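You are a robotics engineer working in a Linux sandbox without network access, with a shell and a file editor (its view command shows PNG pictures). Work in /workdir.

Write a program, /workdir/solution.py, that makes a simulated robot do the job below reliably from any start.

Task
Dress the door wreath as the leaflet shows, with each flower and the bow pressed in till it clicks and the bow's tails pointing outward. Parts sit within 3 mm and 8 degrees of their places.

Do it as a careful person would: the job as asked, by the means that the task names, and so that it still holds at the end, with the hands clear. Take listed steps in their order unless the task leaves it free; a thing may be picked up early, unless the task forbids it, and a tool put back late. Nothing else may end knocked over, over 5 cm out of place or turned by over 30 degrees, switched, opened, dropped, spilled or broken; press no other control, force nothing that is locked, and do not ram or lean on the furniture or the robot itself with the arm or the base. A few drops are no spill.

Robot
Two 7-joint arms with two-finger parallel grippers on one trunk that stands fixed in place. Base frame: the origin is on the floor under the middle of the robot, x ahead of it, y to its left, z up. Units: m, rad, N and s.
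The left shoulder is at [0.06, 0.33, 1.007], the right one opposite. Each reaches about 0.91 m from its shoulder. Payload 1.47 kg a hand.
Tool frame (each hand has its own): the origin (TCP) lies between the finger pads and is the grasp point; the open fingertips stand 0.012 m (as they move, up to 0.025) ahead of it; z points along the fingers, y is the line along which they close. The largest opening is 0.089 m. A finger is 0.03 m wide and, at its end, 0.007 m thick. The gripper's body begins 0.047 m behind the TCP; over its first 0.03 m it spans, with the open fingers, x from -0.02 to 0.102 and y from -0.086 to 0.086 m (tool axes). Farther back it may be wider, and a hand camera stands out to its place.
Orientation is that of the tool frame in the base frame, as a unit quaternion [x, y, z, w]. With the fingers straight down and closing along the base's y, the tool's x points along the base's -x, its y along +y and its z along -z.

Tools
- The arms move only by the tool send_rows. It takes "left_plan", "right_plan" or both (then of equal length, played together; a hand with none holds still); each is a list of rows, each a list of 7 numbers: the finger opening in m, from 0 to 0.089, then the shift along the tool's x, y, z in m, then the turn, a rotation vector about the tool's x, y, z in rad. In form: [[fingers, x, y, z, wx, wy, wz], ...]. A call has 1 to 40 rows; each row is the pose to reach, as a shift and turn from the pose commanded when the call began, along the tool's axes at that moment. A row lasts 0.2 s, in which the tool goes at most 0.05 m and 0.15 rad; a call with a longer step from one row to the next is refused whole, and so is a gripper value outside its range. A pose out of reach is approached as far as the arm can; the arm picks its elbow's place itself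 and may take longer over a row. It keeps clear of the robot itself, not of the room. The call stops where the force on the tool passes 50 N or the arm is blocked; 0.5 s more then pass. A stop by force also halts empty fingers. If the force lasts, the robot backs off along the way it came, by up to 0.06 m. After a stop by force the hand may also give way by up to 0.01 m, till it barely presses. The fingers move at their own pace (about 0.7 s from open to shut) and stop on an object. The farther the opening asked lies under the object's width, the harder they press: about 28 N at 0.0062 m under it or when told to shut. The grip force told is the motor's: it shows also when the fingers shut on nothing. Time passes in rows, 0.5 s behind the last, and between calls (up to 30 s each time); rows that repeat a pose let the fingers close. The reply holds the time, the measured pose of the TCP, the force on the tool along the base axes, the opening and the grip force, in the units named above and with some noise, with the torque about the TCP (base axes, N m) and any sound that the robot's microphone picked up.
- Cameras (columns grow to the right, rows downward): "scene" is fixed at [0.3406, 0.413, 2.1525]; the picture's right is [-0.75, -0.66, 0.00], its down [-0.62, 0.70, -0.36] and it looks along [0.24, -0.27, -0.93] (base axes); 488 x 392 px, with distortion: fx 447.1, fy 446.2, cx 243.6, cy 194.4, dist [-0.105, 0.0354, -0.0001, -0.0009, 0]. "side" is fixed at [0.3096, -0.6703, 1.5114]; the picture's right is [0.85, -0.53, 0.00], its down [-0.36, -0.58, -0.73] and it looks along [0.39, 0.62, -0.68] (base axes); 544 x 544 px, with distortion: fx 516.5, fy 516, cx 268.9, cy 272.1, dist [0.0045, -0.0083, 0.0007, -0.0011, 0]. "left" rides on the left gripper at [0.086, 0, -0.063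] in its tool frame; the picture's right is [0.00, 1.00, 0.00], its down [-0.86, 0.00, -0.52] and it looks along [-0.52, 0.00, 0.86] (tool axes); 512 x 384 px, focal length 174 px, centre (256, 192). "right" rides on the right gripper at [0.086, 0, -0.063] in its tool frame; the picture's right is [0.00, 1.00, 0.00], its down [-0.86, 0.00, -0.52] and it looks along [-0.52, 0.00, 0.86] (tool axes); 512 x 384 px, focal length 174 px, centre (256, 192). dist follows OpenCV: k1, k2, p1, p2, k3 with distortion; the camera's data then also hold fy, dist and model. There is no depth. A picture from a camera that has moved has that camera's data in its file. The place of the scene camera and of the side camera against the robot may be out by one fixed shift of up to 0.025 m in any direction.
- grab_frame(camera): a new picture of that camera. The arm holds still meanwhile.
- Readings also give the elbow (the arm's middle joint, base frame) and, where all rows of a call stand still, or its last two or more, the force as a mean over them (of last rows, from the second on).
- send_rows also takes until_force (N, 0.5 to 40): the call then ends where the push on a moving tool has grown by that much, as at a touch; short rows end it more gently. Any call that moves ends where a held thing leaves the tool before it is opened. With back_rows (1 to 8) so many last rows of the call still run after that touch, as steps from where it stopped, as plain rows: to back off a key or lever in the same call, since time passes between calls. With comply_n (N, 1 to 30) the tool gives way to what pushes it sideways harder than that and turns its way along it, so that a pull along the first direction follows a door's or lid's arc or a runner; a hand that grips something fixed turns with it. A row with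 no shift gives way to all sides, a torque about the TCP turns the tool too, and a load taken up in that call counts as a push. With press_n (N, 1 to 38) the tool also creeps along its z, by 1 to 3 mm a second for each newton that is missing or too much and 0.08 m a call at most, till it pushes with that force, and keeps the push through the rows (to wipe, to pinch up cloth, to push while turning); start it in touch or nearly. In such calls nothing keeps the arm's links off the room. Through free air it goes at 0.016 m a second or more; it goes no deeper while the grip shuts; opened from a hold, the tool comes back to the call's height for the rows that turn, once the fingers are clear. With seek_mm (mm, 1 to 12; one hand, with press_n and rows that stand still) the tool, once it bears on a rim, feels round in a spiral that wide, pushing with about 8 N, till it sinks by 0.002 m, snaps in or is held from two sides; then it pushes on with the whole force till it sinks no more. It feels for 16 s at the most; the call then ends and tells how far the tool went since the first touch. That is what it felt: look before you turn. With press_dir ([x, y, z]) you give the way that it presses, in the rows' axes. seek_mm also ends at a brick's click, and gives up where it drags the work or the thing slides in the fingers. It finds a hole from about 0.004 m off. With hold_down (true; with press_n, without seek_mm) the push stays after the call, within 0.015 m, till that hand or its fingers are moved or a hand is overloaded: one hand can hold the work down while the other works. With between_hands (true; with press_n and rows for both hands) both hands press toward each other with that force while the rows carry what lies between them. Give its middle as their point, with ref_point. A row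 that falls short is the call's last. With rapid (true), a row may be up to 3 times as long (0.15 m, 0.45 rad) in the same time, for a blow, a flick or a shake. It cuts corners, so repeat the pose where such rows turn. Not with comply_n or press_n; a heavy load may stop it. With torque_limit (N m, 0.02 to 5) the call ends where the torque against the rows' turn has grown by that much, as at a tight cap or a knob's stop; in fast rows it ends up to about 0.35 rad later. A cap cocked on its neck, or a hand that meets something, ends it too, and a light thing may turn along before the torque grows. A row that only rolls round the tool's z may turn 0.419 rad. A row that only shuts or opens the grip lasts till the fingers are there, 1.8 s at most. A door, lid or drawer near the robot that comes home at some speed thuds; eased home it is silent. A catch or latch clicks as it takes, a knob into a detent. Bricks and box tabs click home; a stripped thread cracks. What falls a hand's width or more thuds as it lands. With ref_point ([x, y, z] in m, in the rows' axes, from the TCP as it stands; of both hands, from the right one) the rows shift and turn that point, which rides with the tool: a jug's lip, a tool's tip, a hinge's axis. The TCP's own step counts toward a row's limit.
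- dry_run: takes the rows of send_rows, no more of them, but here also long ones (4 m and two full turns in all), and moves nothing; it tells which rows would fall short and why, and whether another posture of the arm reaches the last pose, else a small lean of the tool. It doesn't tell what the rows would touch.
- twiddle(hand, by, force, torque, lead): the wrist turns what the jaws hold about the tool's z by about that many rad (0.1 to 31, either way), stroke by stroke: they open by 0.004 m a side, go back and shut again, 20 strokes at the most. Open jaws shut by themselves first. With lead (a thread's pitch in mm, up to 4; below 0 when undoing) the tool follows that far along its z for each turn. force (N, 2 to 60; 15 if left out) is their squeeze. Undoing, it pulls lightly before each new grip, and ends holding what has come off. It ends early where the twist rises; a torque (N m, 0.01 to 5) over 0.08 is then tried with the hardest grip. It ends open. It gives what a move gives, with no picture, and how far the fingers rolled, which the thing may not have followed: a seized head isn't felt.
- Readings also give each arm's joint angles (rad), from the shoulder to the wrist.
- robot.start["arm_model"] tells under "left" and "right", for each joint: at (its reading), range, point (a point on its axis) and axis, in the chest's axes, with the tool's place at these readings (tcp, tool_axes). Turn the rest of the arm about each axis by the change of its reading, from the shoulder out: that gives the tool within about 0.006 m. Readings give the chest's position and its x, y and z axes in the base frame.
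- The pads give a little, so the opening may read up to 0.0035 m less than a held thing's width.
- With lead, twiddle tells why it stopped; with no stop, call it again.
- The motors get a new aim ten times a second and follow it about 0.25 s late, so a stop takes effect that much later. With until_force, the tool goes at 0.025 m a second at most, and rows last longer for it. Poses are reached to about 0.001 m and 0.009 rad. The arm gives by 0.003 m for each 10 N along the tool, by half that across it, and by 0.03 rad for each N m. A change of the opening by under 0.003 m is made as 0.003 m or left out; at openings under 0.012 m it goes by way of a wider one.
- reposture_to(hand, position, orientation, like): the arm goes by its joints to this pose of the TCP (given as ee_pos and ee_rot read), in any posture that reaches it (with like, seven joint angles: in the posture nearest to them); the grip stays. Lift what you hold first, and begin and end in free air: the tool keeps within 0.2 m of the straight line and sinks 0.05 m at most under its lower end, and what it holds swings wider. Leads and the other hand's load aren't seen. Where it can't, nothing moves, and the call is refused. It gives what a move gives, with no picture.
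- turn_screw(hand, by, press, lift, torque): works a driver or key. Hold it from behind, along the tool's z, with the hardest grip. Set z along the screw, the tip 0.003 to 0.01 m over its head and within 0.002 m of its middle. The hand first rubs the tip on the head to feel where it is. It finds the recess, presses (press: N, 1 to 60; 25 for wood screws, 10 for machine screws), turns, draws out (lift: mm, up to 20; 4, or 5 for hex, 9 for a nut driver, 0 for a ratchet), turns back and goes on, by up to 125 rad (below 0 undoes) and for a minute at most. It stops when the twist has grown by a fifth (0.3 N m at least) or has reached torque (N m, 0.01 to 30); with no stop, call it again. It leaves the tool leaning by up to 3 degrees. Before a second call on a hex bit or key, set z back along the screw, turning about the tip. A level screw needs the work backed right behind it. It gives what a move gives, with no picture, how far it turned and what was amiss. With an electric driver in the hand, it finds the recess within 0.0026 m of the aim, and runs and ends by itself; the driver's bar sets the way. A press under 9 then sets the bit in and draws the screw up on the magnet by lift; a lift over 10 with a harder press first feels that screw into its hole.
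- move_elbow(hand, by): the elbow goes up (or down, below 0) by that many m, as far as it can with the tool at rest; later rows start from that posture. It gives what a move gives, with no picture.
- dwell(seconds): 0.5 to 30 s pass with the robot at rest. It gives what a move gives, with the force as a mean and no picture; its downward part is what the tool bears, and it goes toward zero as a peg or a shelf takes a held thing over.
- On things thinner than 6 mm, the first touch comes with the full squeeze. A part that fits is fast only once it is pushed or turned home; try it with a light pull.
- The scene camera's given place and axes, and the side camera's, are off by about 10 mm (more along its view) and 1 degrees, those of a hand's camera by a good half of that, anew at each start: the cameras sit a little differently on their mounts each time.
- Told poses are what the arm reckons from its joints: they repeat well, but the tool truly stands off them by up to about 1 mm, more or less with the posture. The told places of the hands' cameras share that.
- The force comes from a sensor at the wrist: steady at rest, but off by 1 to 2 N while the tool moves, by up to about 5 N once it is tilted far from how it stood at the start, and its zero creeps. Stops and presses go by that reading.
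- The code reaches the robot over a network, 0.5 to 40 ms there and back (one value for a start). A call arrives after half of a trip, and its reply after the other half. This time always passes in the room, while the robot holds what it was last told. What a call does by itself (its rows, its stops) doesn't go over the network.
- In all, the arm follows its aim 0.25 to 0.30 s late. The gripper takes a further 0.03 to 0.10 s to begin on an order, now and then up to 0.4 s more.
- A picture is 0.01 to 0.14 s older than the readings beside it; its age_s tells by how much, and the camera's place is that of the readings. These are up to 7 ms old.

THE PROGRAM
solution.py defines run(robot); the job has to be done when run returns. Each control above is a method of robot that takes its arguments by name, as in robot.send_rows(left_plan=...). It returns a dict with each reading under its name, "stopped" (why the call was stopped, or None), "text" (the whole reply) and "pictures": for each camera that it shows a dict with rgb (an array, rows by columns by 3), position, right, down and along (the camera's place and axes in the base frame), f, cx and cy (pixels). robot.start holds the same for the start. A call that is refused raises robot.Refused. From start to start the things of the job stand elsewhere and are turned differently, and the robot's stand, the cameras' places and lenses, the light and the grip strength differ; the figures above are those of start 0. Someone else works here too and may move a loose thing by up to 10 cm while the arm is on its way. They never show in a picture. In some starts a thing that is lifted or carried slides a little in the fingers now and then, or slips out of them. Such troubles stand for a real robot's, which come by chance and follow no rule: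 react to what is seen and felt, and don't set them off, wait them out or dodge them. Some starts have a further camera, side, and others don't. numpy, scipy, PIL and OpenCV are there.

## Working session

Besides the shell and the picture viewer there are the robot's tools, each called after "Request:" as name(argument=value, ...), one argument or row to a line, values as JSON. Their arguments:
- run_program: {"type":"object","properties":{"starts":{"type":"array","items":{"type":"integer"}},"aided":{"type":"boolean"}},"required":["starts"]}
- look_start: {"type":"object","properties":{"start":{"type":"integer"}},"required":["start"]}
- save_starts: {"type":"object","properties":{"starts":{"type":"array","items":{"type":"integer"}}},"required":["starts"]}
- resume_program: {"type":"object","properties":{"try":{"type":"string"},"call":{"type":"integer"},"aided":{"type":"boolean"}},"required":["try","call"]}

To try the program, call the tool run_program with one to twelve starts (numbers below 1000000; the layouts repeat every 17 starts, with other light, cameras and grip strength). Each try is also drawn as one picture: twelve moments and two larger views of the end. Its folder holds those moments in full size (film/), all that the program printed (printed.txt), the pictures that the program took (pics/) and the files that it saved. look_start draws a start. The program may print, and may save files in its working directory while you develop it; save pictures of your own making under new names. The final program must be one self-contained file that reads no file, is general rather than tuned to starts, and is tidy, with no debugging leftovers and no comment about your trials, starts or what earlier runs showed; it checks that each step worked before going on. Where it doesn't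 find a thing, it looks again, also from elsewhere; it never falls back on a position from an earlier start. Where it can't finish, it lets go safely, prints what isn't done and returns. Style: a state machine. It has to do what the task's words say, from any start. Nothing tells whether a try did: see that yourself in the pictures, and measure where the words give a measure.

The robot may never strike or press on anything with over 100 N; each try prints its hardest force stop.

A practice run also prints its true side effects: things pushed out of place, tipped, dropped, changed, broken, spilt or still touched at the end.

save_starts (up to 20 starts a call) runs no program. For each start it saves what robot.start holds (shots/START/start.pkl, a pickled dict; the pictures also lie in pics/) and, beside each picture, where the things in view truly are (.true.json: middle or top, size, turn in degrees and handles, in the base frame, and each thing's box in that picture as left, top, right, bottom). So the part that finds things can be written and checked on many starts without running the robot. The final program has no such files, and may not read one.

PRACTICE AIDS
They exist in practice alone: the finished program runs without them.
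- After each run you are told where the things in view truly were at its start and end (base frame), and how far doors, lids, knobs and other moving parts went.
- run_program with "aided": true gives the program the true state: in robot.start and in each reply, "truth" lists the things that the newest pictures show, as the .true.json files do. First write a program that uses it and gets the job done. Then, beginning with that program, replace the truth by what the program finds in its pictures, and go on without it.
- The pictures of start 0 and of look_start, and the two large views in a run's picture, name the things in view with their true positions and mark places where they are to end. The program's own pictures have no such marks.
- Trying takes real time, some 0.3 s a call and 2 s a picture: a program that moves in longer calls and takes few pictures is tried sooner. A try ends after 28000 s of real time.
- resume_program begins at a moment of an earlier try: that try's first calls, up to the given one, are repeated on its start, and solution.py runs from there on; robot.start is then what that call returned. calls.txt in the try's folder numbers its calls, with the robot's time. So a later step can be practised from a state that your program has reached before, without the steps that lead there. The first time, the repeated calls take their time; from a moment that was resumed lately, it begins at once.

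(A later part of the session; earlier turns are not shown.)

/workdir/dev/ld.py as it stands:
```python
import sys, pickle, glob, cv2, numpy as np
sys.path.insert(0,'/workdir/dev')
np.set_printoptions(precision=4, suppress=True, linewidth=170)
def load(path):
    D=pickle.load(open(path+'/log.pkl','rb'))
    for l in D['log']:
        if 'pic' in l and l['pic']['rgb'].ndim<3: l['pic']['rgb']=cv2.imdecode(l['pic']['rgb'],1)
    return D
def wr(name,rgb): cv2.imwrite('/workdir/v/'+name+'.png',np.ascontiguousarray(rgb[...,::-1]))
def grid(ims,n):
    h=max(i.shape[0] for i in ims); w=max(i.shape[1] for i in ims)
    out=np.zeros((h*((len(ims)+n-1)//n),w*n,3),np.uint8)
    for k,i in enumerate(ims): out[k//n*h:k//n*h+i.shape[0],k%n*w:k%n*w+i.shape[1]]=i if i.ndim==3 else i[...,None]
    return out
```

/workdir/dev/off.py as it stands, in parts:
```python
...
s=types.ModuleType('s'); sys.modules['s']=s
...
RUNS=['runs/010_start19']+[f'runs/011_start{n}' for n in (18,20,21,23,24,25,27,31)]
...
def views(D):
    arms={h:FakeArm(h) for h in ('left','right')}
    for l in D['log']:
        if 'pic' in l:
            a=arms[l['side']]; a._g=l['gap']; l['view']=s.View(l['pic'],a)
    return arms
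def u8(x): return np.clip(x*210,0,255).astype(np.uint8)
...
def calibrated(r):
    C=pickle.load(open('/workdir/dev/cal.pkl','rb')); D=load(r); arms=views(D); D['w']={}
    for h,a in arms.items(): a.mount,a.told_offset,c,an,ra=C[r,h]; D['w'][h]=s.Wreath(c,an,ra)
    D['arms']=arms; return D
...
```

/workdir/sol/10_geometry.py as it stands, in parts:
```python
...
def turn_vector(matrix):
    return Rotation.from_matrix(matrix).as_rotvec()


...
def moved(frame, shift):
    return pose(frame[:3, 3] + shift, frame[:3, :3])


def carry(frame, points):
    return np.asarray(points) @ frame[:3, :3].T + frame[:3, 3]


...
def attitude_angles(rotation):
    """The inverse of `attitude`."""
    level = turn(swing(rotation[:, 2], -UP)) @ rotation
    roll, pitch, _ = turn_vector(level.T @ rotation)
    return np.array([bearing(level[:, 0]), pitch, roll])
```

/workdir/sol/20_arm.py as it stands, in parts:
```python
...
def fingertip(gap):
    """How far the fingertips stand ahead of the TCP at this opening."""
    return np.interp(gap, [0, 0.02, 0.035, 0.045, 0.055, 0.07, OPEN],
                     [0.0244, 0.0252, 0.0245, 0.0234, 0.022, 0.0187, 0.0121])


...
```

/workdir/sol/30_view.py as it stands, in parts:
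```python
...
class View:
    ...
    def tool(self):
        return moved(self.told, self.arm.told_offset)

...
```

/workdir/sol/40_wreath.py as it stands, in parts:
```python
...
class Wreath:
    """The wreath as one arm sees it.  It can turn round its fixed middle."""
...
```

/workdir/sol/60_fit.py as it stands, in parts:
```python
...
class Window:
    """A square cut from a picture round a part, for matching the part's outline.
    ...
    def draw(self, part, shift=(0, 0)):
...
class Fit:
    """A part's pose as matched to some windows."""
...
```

```bash
cd /workdir; cat runs/012_start0/printed.txt | head -120
```

```text
  [0] prepare l
   reposture left True [0.5  0.52 1.  ] [ 0 40  0] [-0.6 -0.2  0.6  2.   0.1  1.2  3.1]
[79] == collar 1
  [79] inspect r
   fit #20 q0.86 at [0.805 0.279 0.745] tilt 0 | err [-0.4  0.5  0.1] true tilt 0
  [94] pick l
   feel 2.0 False [-4 10  0] left [-0.3  0.3  0. ] dF [ 0.1 -0.1  0.2]
   grip True w0.0215 asked 0.0183 gap 0.02 f 18.5
  [108] measure l
   held #24 q[0.81, 0.77, 0.72] foot moved [ 0.3  0.1 -0.4] turned [0. 0. 0.] shift [-1.1  0.3] at [0.559 0.15  0.882] tilt 5 | err [-0.9 -0.5  0.6] true tilt 5
  [126] insert l
   socket [0.7696 0.1298 0.7709] moved [ 0.5 -0.8  0. ]
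   feel 2.0 False [-18  10   0] left [ 0.2  0.1 -0.5] dF [ 0.2  0.  -0.2]
  [137] check l
   fit #28 q0.78 at [0.769 0.13  0.767] tilt 0 | err [-1.2  0.9  1.3] true tilt 0
[143] == collar 4
  [143] inspect l
   fit #30 q0.85 at [0.744 0.395 0.745] tilt 0 | err [-0.3  0.3 -0.4] true tilt 0
  [152] pick l
   feel 2.0 False [5 0 0] left [ 0.1  0.2 -0.4] dF [-0.1  0.2  0.3]
   grip True w0.0215 asked 0.0183 gap 0.02 f 18.4
  [166] measure l
   held #34 q[0.81, 0.69, 0.75] foot moved [ 0.2  0.2 -1.8] turned [ 0. -0.  0.] shift [-0.4  0.9] at [0.559 0.151 0.883] tilt 15 | err [-0.2 -0.5  0.9] true tilt 15
  [184] insert l
   socket [0.6116 0.1491 0.7709] moved [-0.3 -0.4  0. ]
   feel 2.0 False [-21   1   0] left [-0.4  0.4  0.3] dF [0.2 0.5 0.1]
  [196] check l
   fit #38 q0.79 at [0.611 0.15  0.767] tilt 0 | err [-0.1  0.7  1.2] true tilt 0
[202] == collar 11
  [202] inspect l
   fit #40 q0.83 at [ 0.745 -0.266  0.745] tilt 0 | err [ 0.1 -0.9 -0.1] true tilt 0
  [214] pick r
   feel 2.0 False [ 5 20  0] left [-0.3 -0.7  0.6] dF [ 0.  -0.1  0.2]
   grip True w0.0215 asked 0.0183 gap 0.02 f 18.1
  [228] measure r
   held #44 q[0.79, 0.78, 0.78] foot moved [-0.3  0.8 -1.2] turned [-1. -0. -0.] shift [-0.7  1.3] at [ 0.56  -0.052  0.882] tilt 6 | err [-0.3 -0.5  1.2] true tilt 5
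  [245] insert r
   socket [ 0.7696 -0.0298  0.771 ] moved [-0.4  0.4  0. ]
   feel 2.0 True [19 20  1] left [0.6 0.2 8.1] dF [-0.2 -0.2  0. ]
collar, insert: it did not go into its socket
  [255] recover r
  [257] measure r
   held #48 q[0.8, 0.79, 0.78] foot moved [ 0.3 -0.1 -0.3] turned [ 0. -0.  0.] shift [-0.6  1.5] at [ 0.56  -0.05   0.881] tilt 5 | err [ 1.  -0.2  1.3] true tilt 5
  [274] insert r
   socket [ 0.7696 -0.0297  0.771 ] moved [-0.4  0.5  0. ]
   feel 2.0 True [19 20  0] left [0.3 0.4 8.2] dF [0.  0.1 0. ]
   feel 2.0 True [19 20  0] left [-0.1 -0.1  9.4] dF [0.  0.2 0.3]
   feel 2.0 True [19 20  0] left [-0.4  0.   9.4] dF [-0.1 -0.2  0.4]
   feel 2.0 True [19 20  0] left [0.  0.6 9.5] dF [ 0.  -0.2  1. ]
   feel 2.0 True [19 20  0] left [ 1.3 -0.9  8.8] dF [0.4 0.  0.6]
   feel 2.0 True [19 20  0] left [-0.2 -0.   9.3] dF [-0.1  0.   1. ]
   feel 2.0 True [19 20  0] left [-0.2  0.6  8.7] dF [-0.5  0.3  0.2]
collar, insert: it did not go into its socket
  [313] recover r
  [314] measure r
   held #52 q[0.79, 0.77, 0.77] foot moved [-0.6  0.1  0.3] turned [-0. -1. -0.] shift [-0.6  0.7] at [ 0.56  -0.051  0.881] tilt 6 | err [ 0.1 -0.6  0.7] true tilt 6
  [332] insert r
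   socket [ 0.7689 -0.03    0.771 ] moved [-1.2  0.1  0. ]
   feel 2.0 False [19 21  1] left [0.3 0.1 0.6] dF [ 0.1 -0.1  0.2]
  [344] check r
   fit #56 q0.77 at [ 0.769 -0.029  0.768] tilt 0 | err [ 0.3 -0.4  1.8] true tilt 0
[350] == collar 8
  [350] inspect r
   fit #58 q0.84 at [ 0.745 -0.166  0.745] tilt 0 | err [ 0.2 -0.9  0.2] true tilt 0
  [358] pick r
   feel 2.0 False [13  0  0] left [-0.5  0.5 -0.7] dF [ 0.   0.3 -0.1]
   grip True w0.0215 asked 0.0183 gap 0.0203 f 18.2
  [372] measure r
   held #62 q[0.84, 0.76, 0.75] foot moved [-0.3 -0.3 -0.2] turned [-0. -0. -0.] shift [-0.1  0.7] at [ 0.56  -0.05   0.881] tilt 14 | err [ 0.7 -0.2 -0.2] true tilt 15
  [389] insert r
   socket [ 0.6119 -0.0488  0.771 ] moved [0.3 0.3 0. ]
   feel 2.0 False [23  1  0] left [-0.1  0.4  0.9] dF [0.  0.1 0. ]
  [400] check r
   fit #66 q0.78 at [ 0.612 -0.048  0.768] tilt 0 | err [ 0.8 -0.2  2.3] true tilt 0
[406] == yellow gerbera 11
  [406] inspect r
   fit #68 q0.93 at [ 0.688 -0.474  0.758] tilt 0 | err [-0.3 -0.3  0.1] true tilt 0
  [415] pick r
   feel 2.0 False [-13  15   0] left [ 0.1  0.3 -0.2] dF [0.2 0.  0.1]
   grip True w0.0515 asked 0.0483 gap 0.0504 f 7.2
  [429] measure r
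   held #72 q[0.91, 0.62, 0.43] foot moved [-0.7  1.   0.2] turned [-2.  1. -1.] shift [-1.  -0.4] at [ 0.559 -0.048  0.868] tilt 18 | err [-0.5 -1.8 -0.7] true tilt 19
yellow gerbera, measure: it is not clear how it sits in the fingers
  [446] recover r
  [447] measure r
   held #75 q[0.91, 0.65, 0.43] foot moved [-0.3  1.   0.4] turned [-2.  2. -1.] shift [-0.8 -0.6] at [ 0.558 -0.048  0.869] tilt 17 | err [-0.7 -1.8 -0.4] true tilt 19
yellow gerbera, measure: it is not clear how it sits in the fingers
  [464] recover r
  [466] measure r
   held #78 q[0.91, 0.59, 0.57] foot moved [-0.6  0.9  0.9] turned [-2.  2. -1.] shift [-1.2 -0.1] at [ 0.558 -0.048  0.868] tilt 18 | err [-0.4 -1.6 -0.8] true tilt 20
  [482] insert r
   socket [ 0.7698 -0.0296  0.771 ] moved [0.1 1.  0. ]
   feel 2.0 True [18 13  2] left [-0.   0.  15.7] dF [-0.1 -0.6  0.6]
yellow gerbera, insert: it did not go into its socket
  [493] recover r
  [494] measure r
   held #82 q[0.91, 0.66, 0.49] foot moved [ 0.4  0.2 -0.3] turned [-0.  0. -0.] shift [-1.1 -0.2] at [ 0.56  -0.048  0.87 ] tilt 17 | err [-0.3 -2.  -0.3] true tilt 19
  [511] insert r
   socket [ 0.7702 -0.03    0.771 ] moved [-0. -0.  0.]
   feel 2.0 True [ 8 13  3] left [ 0.  -0.3 15.5] dF [-0.6 -0.5  0.2]
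   feel 2.0 True [ 8 13  3] left [ 0.2  0.5 17.1] dF [ 0.  -0.2  0.8]
   feel 2.0 True [ 8 13  3] left [ 0.  -0.1 17. ] dF [0.3 0.3 0.7]
   feel 2.0 True [ 8 13  3] left [ 0.1 -0.  17. ] dF [-0.2 -0.1  0.9]
   feel 2.0 True [ 8 13  3] left [ 0.5 -0.7 12.8] dF [ 1.4 -1.  -0.6]
   feel 2.0 False [ 8 13  3] left [ 0.1  1.1 -0. ] dF [-0.3  0.2  0.5]
  [550] check r
   fit #86 q0.91 at [ 0.77  -0.03   0.772] tilt 0 | err [-0.4 -1.   0.9] true tilt 0
  [556] press r
    [564] heard: snap
   feel 8 True [23 15  0] left [ 0.3 -0.2 20. ] dF [-0.1  0.1  0.7]
[565] == red gerbera 8
  [565] inspect r
   fit #88 q0.95 at [ 0.556 -0.376  0.759] tilt 0 | err [-0.1 -0.4  0.7] true tilt 0
  [575] pick r
   feel 2.0 False [-5  0  0] left [ 0.1  0.6 -0.5] dF [-0.3  0.1  0. ]
   grip True w0.0515 asked 0.0483 gap 0.0512 f 9.1
  [590] measure r
   held #92 q[0.9, 0.74, 0.61] foot moved [-0.6 -1.2  0.2] turned [-0.  1. -0.] shift [-0.9 -0.3] at [ 0.561 -0.045  0.869] tilt 26 | err [-0.4 -2.2  0.2] true tilt 26
  [606] insert r
   socket [ 0.6122 -0.0483  0.771 ] moved [-0.1  1.2  0. ]
```

```bash
cd /workdir; cat >> dev/off.py <<'E'
def loadrun(r):
    D=load(r if r.startswith('runs') else glob.glob(f'/workdir/runs/{r}*')[0]); arms=views(D); D['w']={}
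    for h,(m,o,c,an,ra) in D['cal'].items(): a=arms[h]; a.mount,a.told_offset=m,o; D['w'][h]=s.Wreath(c,an,ra)
    D['arms']=arms; D['V']=[l['view'] for l in D['log']]; return D
def kindn(n): return [k for k in s.KINDS if k.name==n][0]
def heldfit(D,f):
    k=kindn(f['kind']); head=s.carry(f['part'],k.head); own=D['V'][f['own']]
    return s.Fit([s.Window(own,k,head,own.tool)]+[s.Window(D['V'][n],k,head,T,loose=True) for n,T in f['others']],f['part'],f['shift'])
def restfit(D,f):
    k=kindn(f['kind']); head=s.carry(f['part'],k.head)
    return s.Fit([s.Window(D['V'][n],k,head) for n in f['views']],f['part'])
def overlay(w,part,z=2,shift=(0,0)):
    im=cv2.resize(u8(w.rgb*(0.6+0.4*w.weight)),None,fx=z,fy=z,interpolation=cv2.INTER_CUBIC); d=w.draw(part,shift)
    for c in range(d.shape[2]):
        m=(cv2.resize(d[...,c],None,fx=z,fy=z)>0.5).astype(np.uint8); cv2.drawContours(im,cv2.findContours(m,cv2.RETR_LIST,cv2.CHAIN_APPROX_NONE)[0],-1,[(0,255,255),(255,0,255),(255,255,0)][c],1)
    return im
def showfit(F,z=2): return [overlay(w,F.part,z,F.shift) for w in F.windows]
def tr(D,n,k,near):
    T=[t for t in D['log'][n]['truth'] or [] if all(w in t['name'] for w in k.name.split())]
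    T=[t for t in T if np.linalg.norm(np.array(t['centre'])-near)<0.05]
    return min(T,key=lambda t:np.linalg.norm(np.array(t['centre'])-near)) if T else None
E
cat > dev/v1.py <<'E'
from off import *
D=loadrun('012_start0'); H=[f for f in D['fits'] if f['what']=='held']
print(D['cal'])
ims=[]
for f in (H[2],H[6],H[-1]): ims+=showfit(heldfit(D,f),4)
wr('a',grid(ims,3)); wr('b',grid([D['log'][n]['pic']['rgb'] for n in (72,73,74,84)],2))
E
python dev/v1.py
```

```text
{'left': (array([[ 0.007 , -0.8627, -0.5057,  0.0831],
       [ 0.9999,  0.0022,  0.01  , -0.0043],
       [-0.0075, -0.5058,  0.8626, -0.0514],
       [ 0.    ,  0.    ,  0.    ,  1.    ]]), array([ 0.0007, -0.0005, -0.0009]), array([0.6797, 0.0506, 0.7669]), np.float64(-0.0030255016302913034), np.float64(0.11991607433900874)), 'right': (array([[-0.0011, -0.8585, -0.5128,  0.0868],
       [ 1.    ,  0.0015, -0.0045, -0.0023],
       [ 0.0046, -0.5128,  0.8585, -0.0631],
       [ 0.    ,  0.    ,  0.    ,  1.    ]]), array([ 0.0005, -0.0007, -0.0001]), array([0.6802, 0.0493, 0.767 ]), np.float64(-0.0040909227827064295), np.float64(0.11996913257512812))}
```

View /workdir/v/a.png

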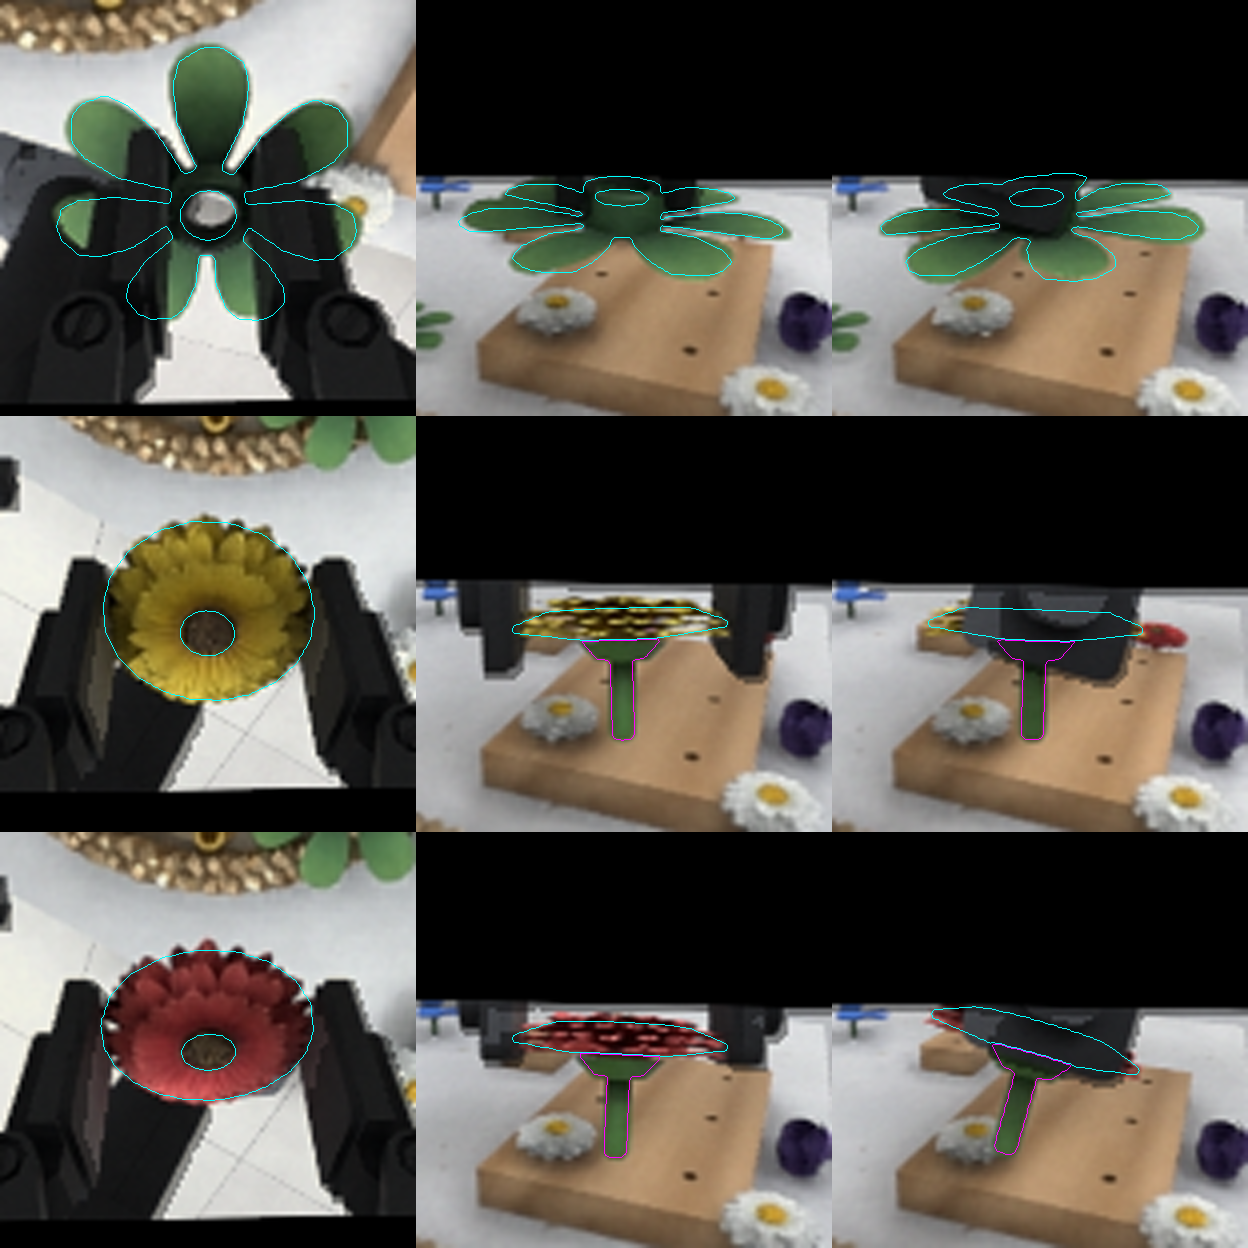

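View /workdir/v/b.png

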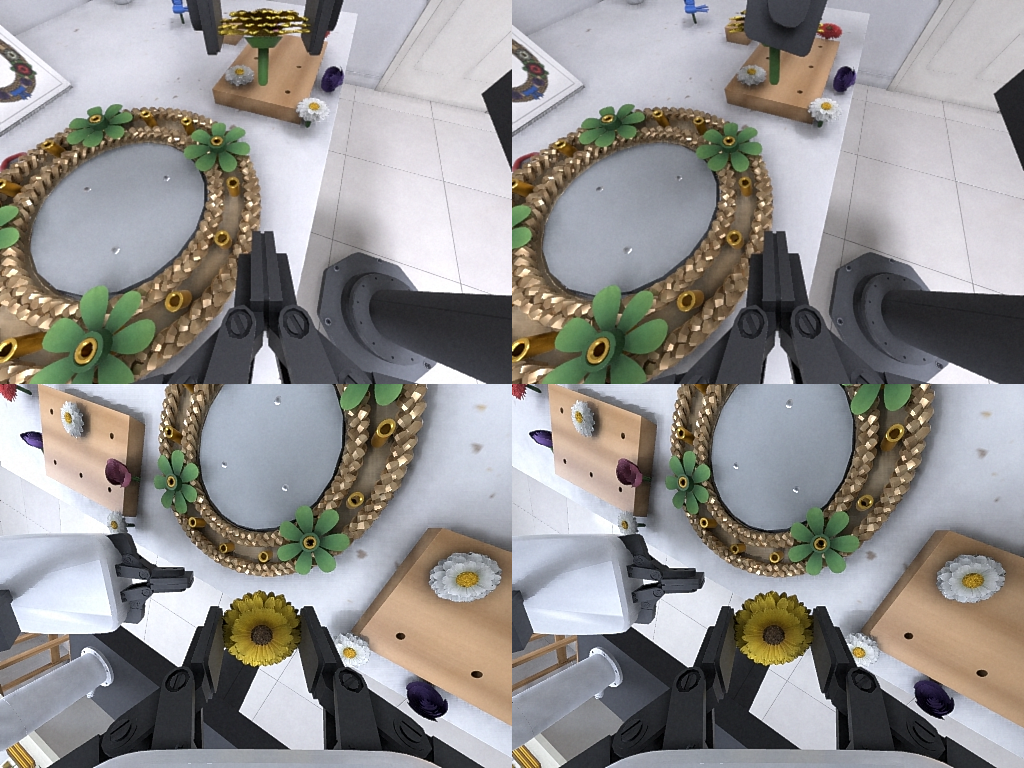

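```bash
cd /workdir; cat > dev/v2.py <<'E'
from off import *
D=loadrun(sys.argv[1]); H=[f for f in D['fits'] if f['what']=='held']
for f in H:
    k=kindn(f['kind']); own=D['V'][f['own']]; c=s.carry(f['part'],[0,0,k.height/2])
    o=[]
    for n,T in f['others']+[(f['own'],own.tool)]:
        if n!=f['own']: T=s.moved(T,D['w'][own.arm.side].centre-D['w'][D['V'][n].arm.side].centre)
        t=tr(D,n,k,s.carry(T,c))
        o.append((s.carry(np.linalg.inv(T),t['centre'])*1000).round(1) if t else None)
    print(own.arm.side[0],k.name[:6],'fit centre',(c*1000).round(1),'foot',(f['part'][:3,3]*1000).round(1),'truth',*o,'ee-own',((D['log'][f['own']]['tool']-own.tool)[:3,3]*1000).round(1),np.degrees(s.turn_vector(own.tool[:3,:3].T@D['log'][f['own']]['tool'][:3,:3])).round(2))
for l in D['log'][:30]: print(l['side'][0],((l['tool']-l['view'].told)[:3,3]*1000).round(1),np.degrees(s.turn_vector(l['view'].told[:3,:3].T@l['tool'][:3,:3])).round(2),l['tool'][:3,3].round(2),np.degrees(s.attitude_angles(l['tool'][:3,:3])).round(),l['pic'].get('age_s'))
E
python dev/v2.py 012_start0
```

```text
l collar fit centre [-6.1  0.4 24.2] foot [-6.9  0.4 29.2] truth [-6.2 -0.5 24.4] [-5.8 -0.2 25.1] [-5.5 -0.4 25. ] ee-own [0.2 0.2 0.1] [-0.19  0.16  0.04]
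l collar fit centre [ 0.2  0.4 22.5] foot [ 0.2  0.4 27.5] truth [ 0.3  0.4 23.6] [-0.1 -0.1 23.3] [ 0.  -0.1 23.4] ee-own [ 0.1  0.  -0. ] [-0.11  0.14  0.08]
r collar fit centre [-11.8   0.   23.9] foot [-13.5   0.1  28.6] truth [-12.6   0.1  24.6] [-11.6  -0.5  25.1] [-11.7  -0.4  25.2] ee-own [-0.1 -0.1 -0.2] [-0.12  0.02 -0.01]
r collar fit centre [-11.5  -0.1  23.7] foot [-13.3  -0.1  28.4] truth [-12.9   0.4  24.5] [-12.4  -0.6  24.9] [-12.6  -0.6  24.7] ee-own [-0.3 -0.   0.2] [-0.13  0.05 -0.  ]
r collar fit centre [-12.   -0.1  24. ] foot [-13.8   0.   28.7] truth [-12.5   0.6  24.9] [-12.   -0.7  24.6] [-12.1  -0.7  24.7] ee-own [-0.2 -0.  -0.1] [-0.18  0.1   0.1 ]
r collar fit centre [-0.1 -0.2 24.1] foot [-0.2 -0.2 29.1] truth [-0.2  0.1 24.4] [-0.3 -0.7 23.8] [-0.6 -0.6 23.8] ee-own [-0.3 -0.2 -0. ] [-0.23  0.02  0.03]
r yellow fit centre [-3.4  0.7 24.8] foot [-7.9  1.6 42.3] truth [-3.2  0.8 24.8] [-2.1 -0.5 24.9] [-2.3 -0.9 25. ] ee-own [-0.3  0.5  0. ] [-0.21  0.03  0.02]
r yellow fit centre [-3.3  0.7 25. ] foot [-7.5  1.5 42.5] truth [-3.2  0.1 24.7] [-1.8 -0.7 25.1] [-2.1 -0.8 25.5] ee-own [-0.2  0.2 -0.4] [-0.09  0.    0.01]
r yellow fit centre [-3.6  0.7 25.5] foot [-7.8  1.5 43. ] truth [-3.1 -0.1 25.5] [-2.5 -0.6 25.2] [-2.6 -0.8 25.5] ee-own [-0.1  0.3 -0.2] [-0.07  0.04 -0.05]
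r yellow fit centre [-3.4  0.8 25.1] foot [-7.4  1.7 42.7] truth [-2.9  0.7 25.2] [-2.4 -0.6 25.7] [-2.4 -1.  25.7] ee-own [-0.2  0.3  0.1] [-0.15  0.12  0.01]
r red ge fit centre [-1.7  0.3 28.3] foot [-1.4  0.3 46.3] truth [-1.7 -0.4 28.9] [-0.8 -1.2 29.4] [-0.8 -1.4 29.4] ee-own [-0.1  0.3  0.1] [-0.18  0.12  0.03]
r red ge fit centre [-1.9  0.4 28.5] foot [-2.   0.  46.5] truth [-0.6  0.4 29.3] [-1.4 -0.6 29.1] [-1.3 -0.7 29.3] ee-own [ 0.   0.3 -0.1] [-0.13  0.08  0.1 ]
l [ 0.8 -0.5 -1.2] [-0.14  0.13  0.03] [0.5  0.52 1.  ] [-0. 40.  0.] 0.038
l [ 0.9 -0.7 -0.9] [-0.17  0.12 -0.01] [0.5  0.28 1.  ] [ 0. 40. -0.] 0.03
l [ 0.9 -0.8 -1. ] [-0.04  0.13 -0.03] [0.5  0.04 1.  ] [ 0. 40.  0.] 0.035
l [ 0.8 -0.6 -0.9] [-0.13  0.13  0.01] [0.6  0.09 0.91] [-24.  30.  -0.] 0.031
l [ 0.7 -0.5 -1. ] [-0.19  0.03  0.02] [0.59 0.03 0.87] [41. 30.  0.] 0.022
l [ 0.5 -0.7 -0.7] [-0.06  0.06  0.04] [0.61 0.08 0.89] [16.  0. -0.] 0.037
l [ 0.8 -0.5 -1. ] [0.08 0.19 0.04] [0.62 0.08 0.89] [-64.  -0.   0.] 0.039
l [ 0.8 -0.6 -1.2] [-0.05  0.16  0.13] [0.64 0.14 0.87] [-89.  30.  -0.] 0.031
l [ 0.8 -0.2 -0.8] [-0.07  0.2   0.04] [0.56 0.1  0.85] [-24.  25.  -0.] 0.022
l [ 0.7 -0.3 -1. ] [-0.16  0.14 -0.06] [0.56 0.1  0.85] [-24.  42.  -0.] 0.034
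r [ 0.8 -0.6 -0.1] [-0.2   0.05  0.07] [ 0.5  -0.52  1.  ] [-0. 40.  0.] 0.02
r [ 0.6 -0.8 -0.1] [-0.09  0.04 -0.05] [ 0.5  -0.28  1.  ] [ 0. 40.  0.] 0.022
r [ 0.6 -0.8 -0.4] [-0.13  0.19  0.08] [ 0.5  -0.04  1.  ] [ 0. 40.  0.] 0.024
r [ 0.4 -0.6 -0. ] [-0.14 -0.02  0.07] [0.61 0.01 0.91] [31. 30.  0.] 0.046
r [ 0.8 -0.8  0. ] [-0.07 -0.12  0.1 ] [ 0.65 -0.04  0.87] [97. 30. -0.] 0.047
r [ 0.2 -0.8  0.1] [-0.04 -0.09  0.2 ] [0.62 0.01 0.89] [72.  0.  0.] 0.039
r [ 0.6 -0.8 -0.3] [-0.08  0.09  0.06] [0.62 0.02 0.89] [-8.  0.  0.] 0.03
r [ 0.6 -0.7 -0.2] [-0.13  0.07  0.05] [0.59 0.07 0.87] [-33.  30.  -0.] 0.022
r [ 0.7 -0.8 -0.3] [-0.21  0.03 -0.03] [ 0.57 -0.02  0.84] [32. 25. -0.] 0.033
r [ 0.5 -0.7 -0.1] [-0.12  0.06 -0.  ] [ 0.57 -0.02  0.85] [32. 42. -0.] 0.026
l [ 0.8 -0.6 -0.9] [-0.22  0.13  0.04] [0.68 0.29 0.85] [-4. 27. -0.] 0.045
l [ 0.8 -0.6 -0.9] [-0.11  0.12 -0.02] [0.75 0.35 0.85] [-4. 27. -0.] 0.034
l [ 0.8 -0.4 -1. ] [-0.1   0.16 -0.04] [0.74 0.21 0.85] [-4. 27. -0.] 0.016
l [ 0.6 -0.1 -1. ] [-0.09  0.06  0.05] [0.81 0.28 0.81] [-4. 10.  0.] 0.019
r [ 0.7 -0.7  0.1] [-0.09 -0.08 -0.02] [0.51 0.03 0.82] [70. 58.  0.] 0.016
r [ 0.7 -0.7  0. ] [-0.09 -0.05 -0.02] [0.51 0.03 0.82] [70. 58.  0.] 0.04
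l [ 0.9 -0.3 -0.9] [-0.19  0.16  0.04] [0.56 0.15 0.91] [-20.  15.  -0.] 0.036
l [ 0.7 -0.5 -1.2] [-0.06  0.2   0.13] [0.72 0.15 0.86] [-17.  10.   0.] 0.038
l [ 1.1 -0.4 -1.1] [-0.13  0.14  0.02] [0.71 0.2  0.85] [-16.  26.  -0.] 0.043
l [ 1.1 -0.5 -1.1] [-0.14  0.14  0.03] [0.68 0.1  0.85] [-16.  26.  -0.] 0.035
```

```bash
cd /workdir; cat > dev/v3.py <<'E'
from off import *
D=loadrun('012_start0'); H=[f for f in D['fits'] if f['what']=='held']
ims=[]
for f in (H[6],H[-1]):
    F=heldfit(D,f); gap=D['log'][f['own']]['gap']; tip=s.fingertip(gap); print(gap,tip)
    for w in F.windows:
        z=6; im=cv2.resize(u8(w.rgb**0.7),None,fx=z,fy=z,interpolation=cv2.INTER_CUBIC)
        def P(p):
            q=s.carry(w.from_frame,p); return tuple(int(round(16*v)) for v in ((q[:2]/q[2]*w.depth/w.CELL+w.HALF)*z-0.5))
        for sg in (1,-1):
            for y in (gap/2,gap/2+0.007):
                pts=[(-.015,sg*y,tip-.03),(-.015,sg*y,tip),(.015,sg*y,tip),(.015,sg*y,tip-.03)]
                for a,b in zip(pts,pts[1:]): cv2.line(im,P(np.array(a)),P(np.array(b)),(255,0,0),1,cv2.LINE_AA,4)
        cv2.line(im,P(F.part[:3,3]),P(s.carry(F.part,[0,0,0.035])),(255,0,255),1,cv2.LINE_AA,4)
        ims.append(im[130:480,40:580])
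wr('a',grid(ims,3))
E
python dev/v3.py
```

```text
0.0504 0.022644
0.0507 0.022602
```

View /workdir/v/a.png

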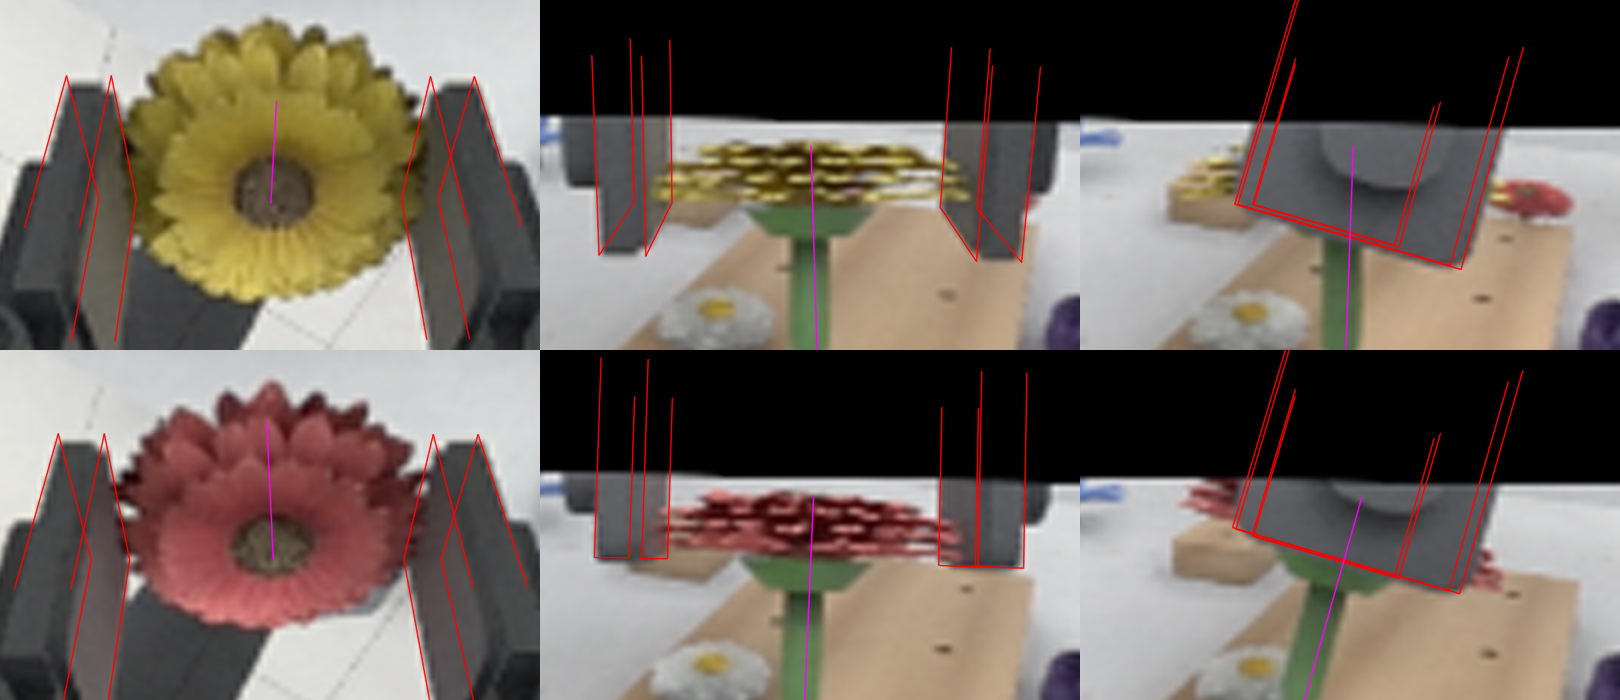

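```bash
cd /workdir; cat > dev/fing.py <<'E'
from off import *
def finger_shift(view,tool,gap,show=False):
    """pixel offset of the real fingers from the told ones -> returns camera-frame shift"""
    tip=s.fingertip(gap)
    end=[(sx*x,tip-b) for sx in (1,-1) for x,b in ((0.011,0),(0.0138,0.0012),(0.015,0.004),(0.015,0.016))]
    centre=np.array([0,0,tip]); w=s.Window(view,s.DAISY,centre,tool)
    grey=w.rgb.max(-1)
    pts=[];nr=[]
    for side in (1,-1):
        P=s.carry(w.from_frame,[(x,side*(gap/2+y),z) for x,z in end for y in (0,0.007)])
        c=P[:,:2]/P[:,2:]*w.depth/w.CELL+w.HALF-0.5
        idx=cv2.convexHull(c.astype(np.float32),returnPoints=False)[:,0]
        back=np.repeat([z<tip-0.01 for x,z in end],2)
        for a,b in zip(idx,np.roll(idx,1)):
            if back[a] and back[b]: continue
            d=c[b]-c[a]; L=np.linalg.norm(d); n=np.array([d[1],-d[0]])/L
            n*=np.sign(n@(c[a]-c.mean(0)))
            for t in np.arange(0.5,L,1.0): pts.append(c[a]+d*t/L); nr.append(n)
    pts=np.array(pts);nr=np.array(nr)
    st=np.arange(-3,3.01,0.15); S=np.array([(x,y) for x in st for y in st])
    def at(p): p=p.astype(np.float32); return cv2.remap(grey,p[...,0],p[...,1],cv2.INTER_LINEAR)
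    i,o=at(pts-0.9*nr+S[:,None]),at(pts+0.9*nr+S[:,None])
    sc=np.clip(o-i,0,0.4).mean(1); b=S[sc.argmax()]
    im=None
    if show:
        z=4; im=cv2.resize(u8(w.rgb**0.7),None,fx=z,fy=z,interpolation=cv2.INTER_CUBIC)
        for p in pts+b: cv2.circle(im,tuple(((p+0.5)*z).astype(int)),1,(255,0,0),-1)
    return b,sc.max(),im
if __name__=='__main__':
    D=loadrun('012_start0'); H=[f for f in D['fits'] if f['what']=='held']; ims=[]
    for n,f in enumerate(H):
        own=D['V'][f['own']]; gap=D['log'][f['own']]['gap']
        R=[finger_shift(v,T,gap,True) for v,T in [(own,own.tool)]+[(D['V'][n],T) for n,T in f['others']]]
        print(f['kind'],*[(r[0].round(2),round(float(r[1]),2)) for r in R])
        if n in (0,6,11): ims+=[r[2] for r in R]
    wr('a',grid(ims,3))
    for r in RUNS:
        D=calibrated(r)
        for h in ('left','right'):
            V=[l['view'] for l in D['log'] if l['side']==h and l['tag'][0]=='part'][:9]
            B=np.array([finger_shift(v,v.tool,0.0889)[0] for v in V]); print(r[-2:],h,np.median(B,0),B.std(0).round(2))
E
python dev/fing.py
```

```text
collar (array([0.3, 0.9]), 0.16) (array([-0.75, -0.  ]), 0.15) (array([-0.45,  1.65]), 0.1)
collar (array([0.15, 0.9 ]), 0.2) (array([-0.6,  3. ]), 0.19) (array([-0.45,  0.3 ]), 0.09)
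collar (array([ 0.45, -0.15]), 0.12) (array([-0.15,  1.5 ]), 0.11) (array([0.15, 3.  ]), 0.06)
collar (array([ 0.45, -0.15]), 0.12) (array([-0.3,  1.2]), 0.1) (array([-0.75,  3.  ]), 0.06)
collar (array([-1.95, -1.8 ]), 0.11) (array([-0.3,  1.2]), 0.1) (array([-0.45,  2.7 ]), 0.06)
collar (array([ 0.75, -0.3 ]), 0.11) (array([-0.6,  3. ]), 0.09) (array([-0.15,  3.  ]), 0.08)
yellow gerbera (array([0.3 , 0.15]), 0.25) (array([-0. ,  0.9]), 0.31) (array([0.3 , 1.65]), 0.17)
yellow gerbera (array([0.6, 0.3]), 0.24) (array([-0.15,  0.6 ]), 0.29) (array([1.05, 1.5 ]), 0.17)
yellow gerbera (array([0.6 , 0.15]), 0.25) (array([-0.15,  0.6 ]), 0.3) (array([0.45, 1.65]), 0.17)
yellow gerbera (array([0.45, 0.3 ]), 0.24) (array([-0.  ,  0.45]), 0.28) (array([0.75, 1.8 ]), 0.17)
red gerbera (array([0.3 , 0.15]), 0.28) (array([-0.15,  0.45]), 0.25) (array([0.9 , 1.65]), 0.12)
red gerbera (array([0.15, 0.15]), 0.28) (array([-0.15,  0.3 ]), 0.24) (array([1.2, 2.1]), 0.13)
19 left [-0.   0.6] [0.11 0.17]
19 right [0.3  0.15] [0.11 0.32]
18 left [0.45 1.5 ] [0.14 0.21]
18 right [-0.3  0.6] [0.28 0.43]
20 left [0.15 0.6 ] [0.41 0.19]
20 right [0.9 1.2] [0.37 0.27]
21 left [0.75 0.75] [0.12 0.2 ]
21 right [0.15 1.05] [0.32 0.3 ]
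23 left [0.45 0.45] [0.21 0.24]
23 right [0.45 1.5 ] [0.06 0.2 ]
24 left [-0.   0.6] [0.35 0.5 ]
24 right [0.6 1.2] [0.36 0.77]
25 left [0.3 0.6] [0.39 0.43]
25 right [0.15 0.45] [0.35 0.29]
27 left [1.5 2.1] [0.44 0.5 ]
27 right [-0.15  0.45] [0.37 0.24]
31 left [0.3 0.9] [0.12 0.38]
31 right [-0.15  0.6 ] [0.41 0.27]
```

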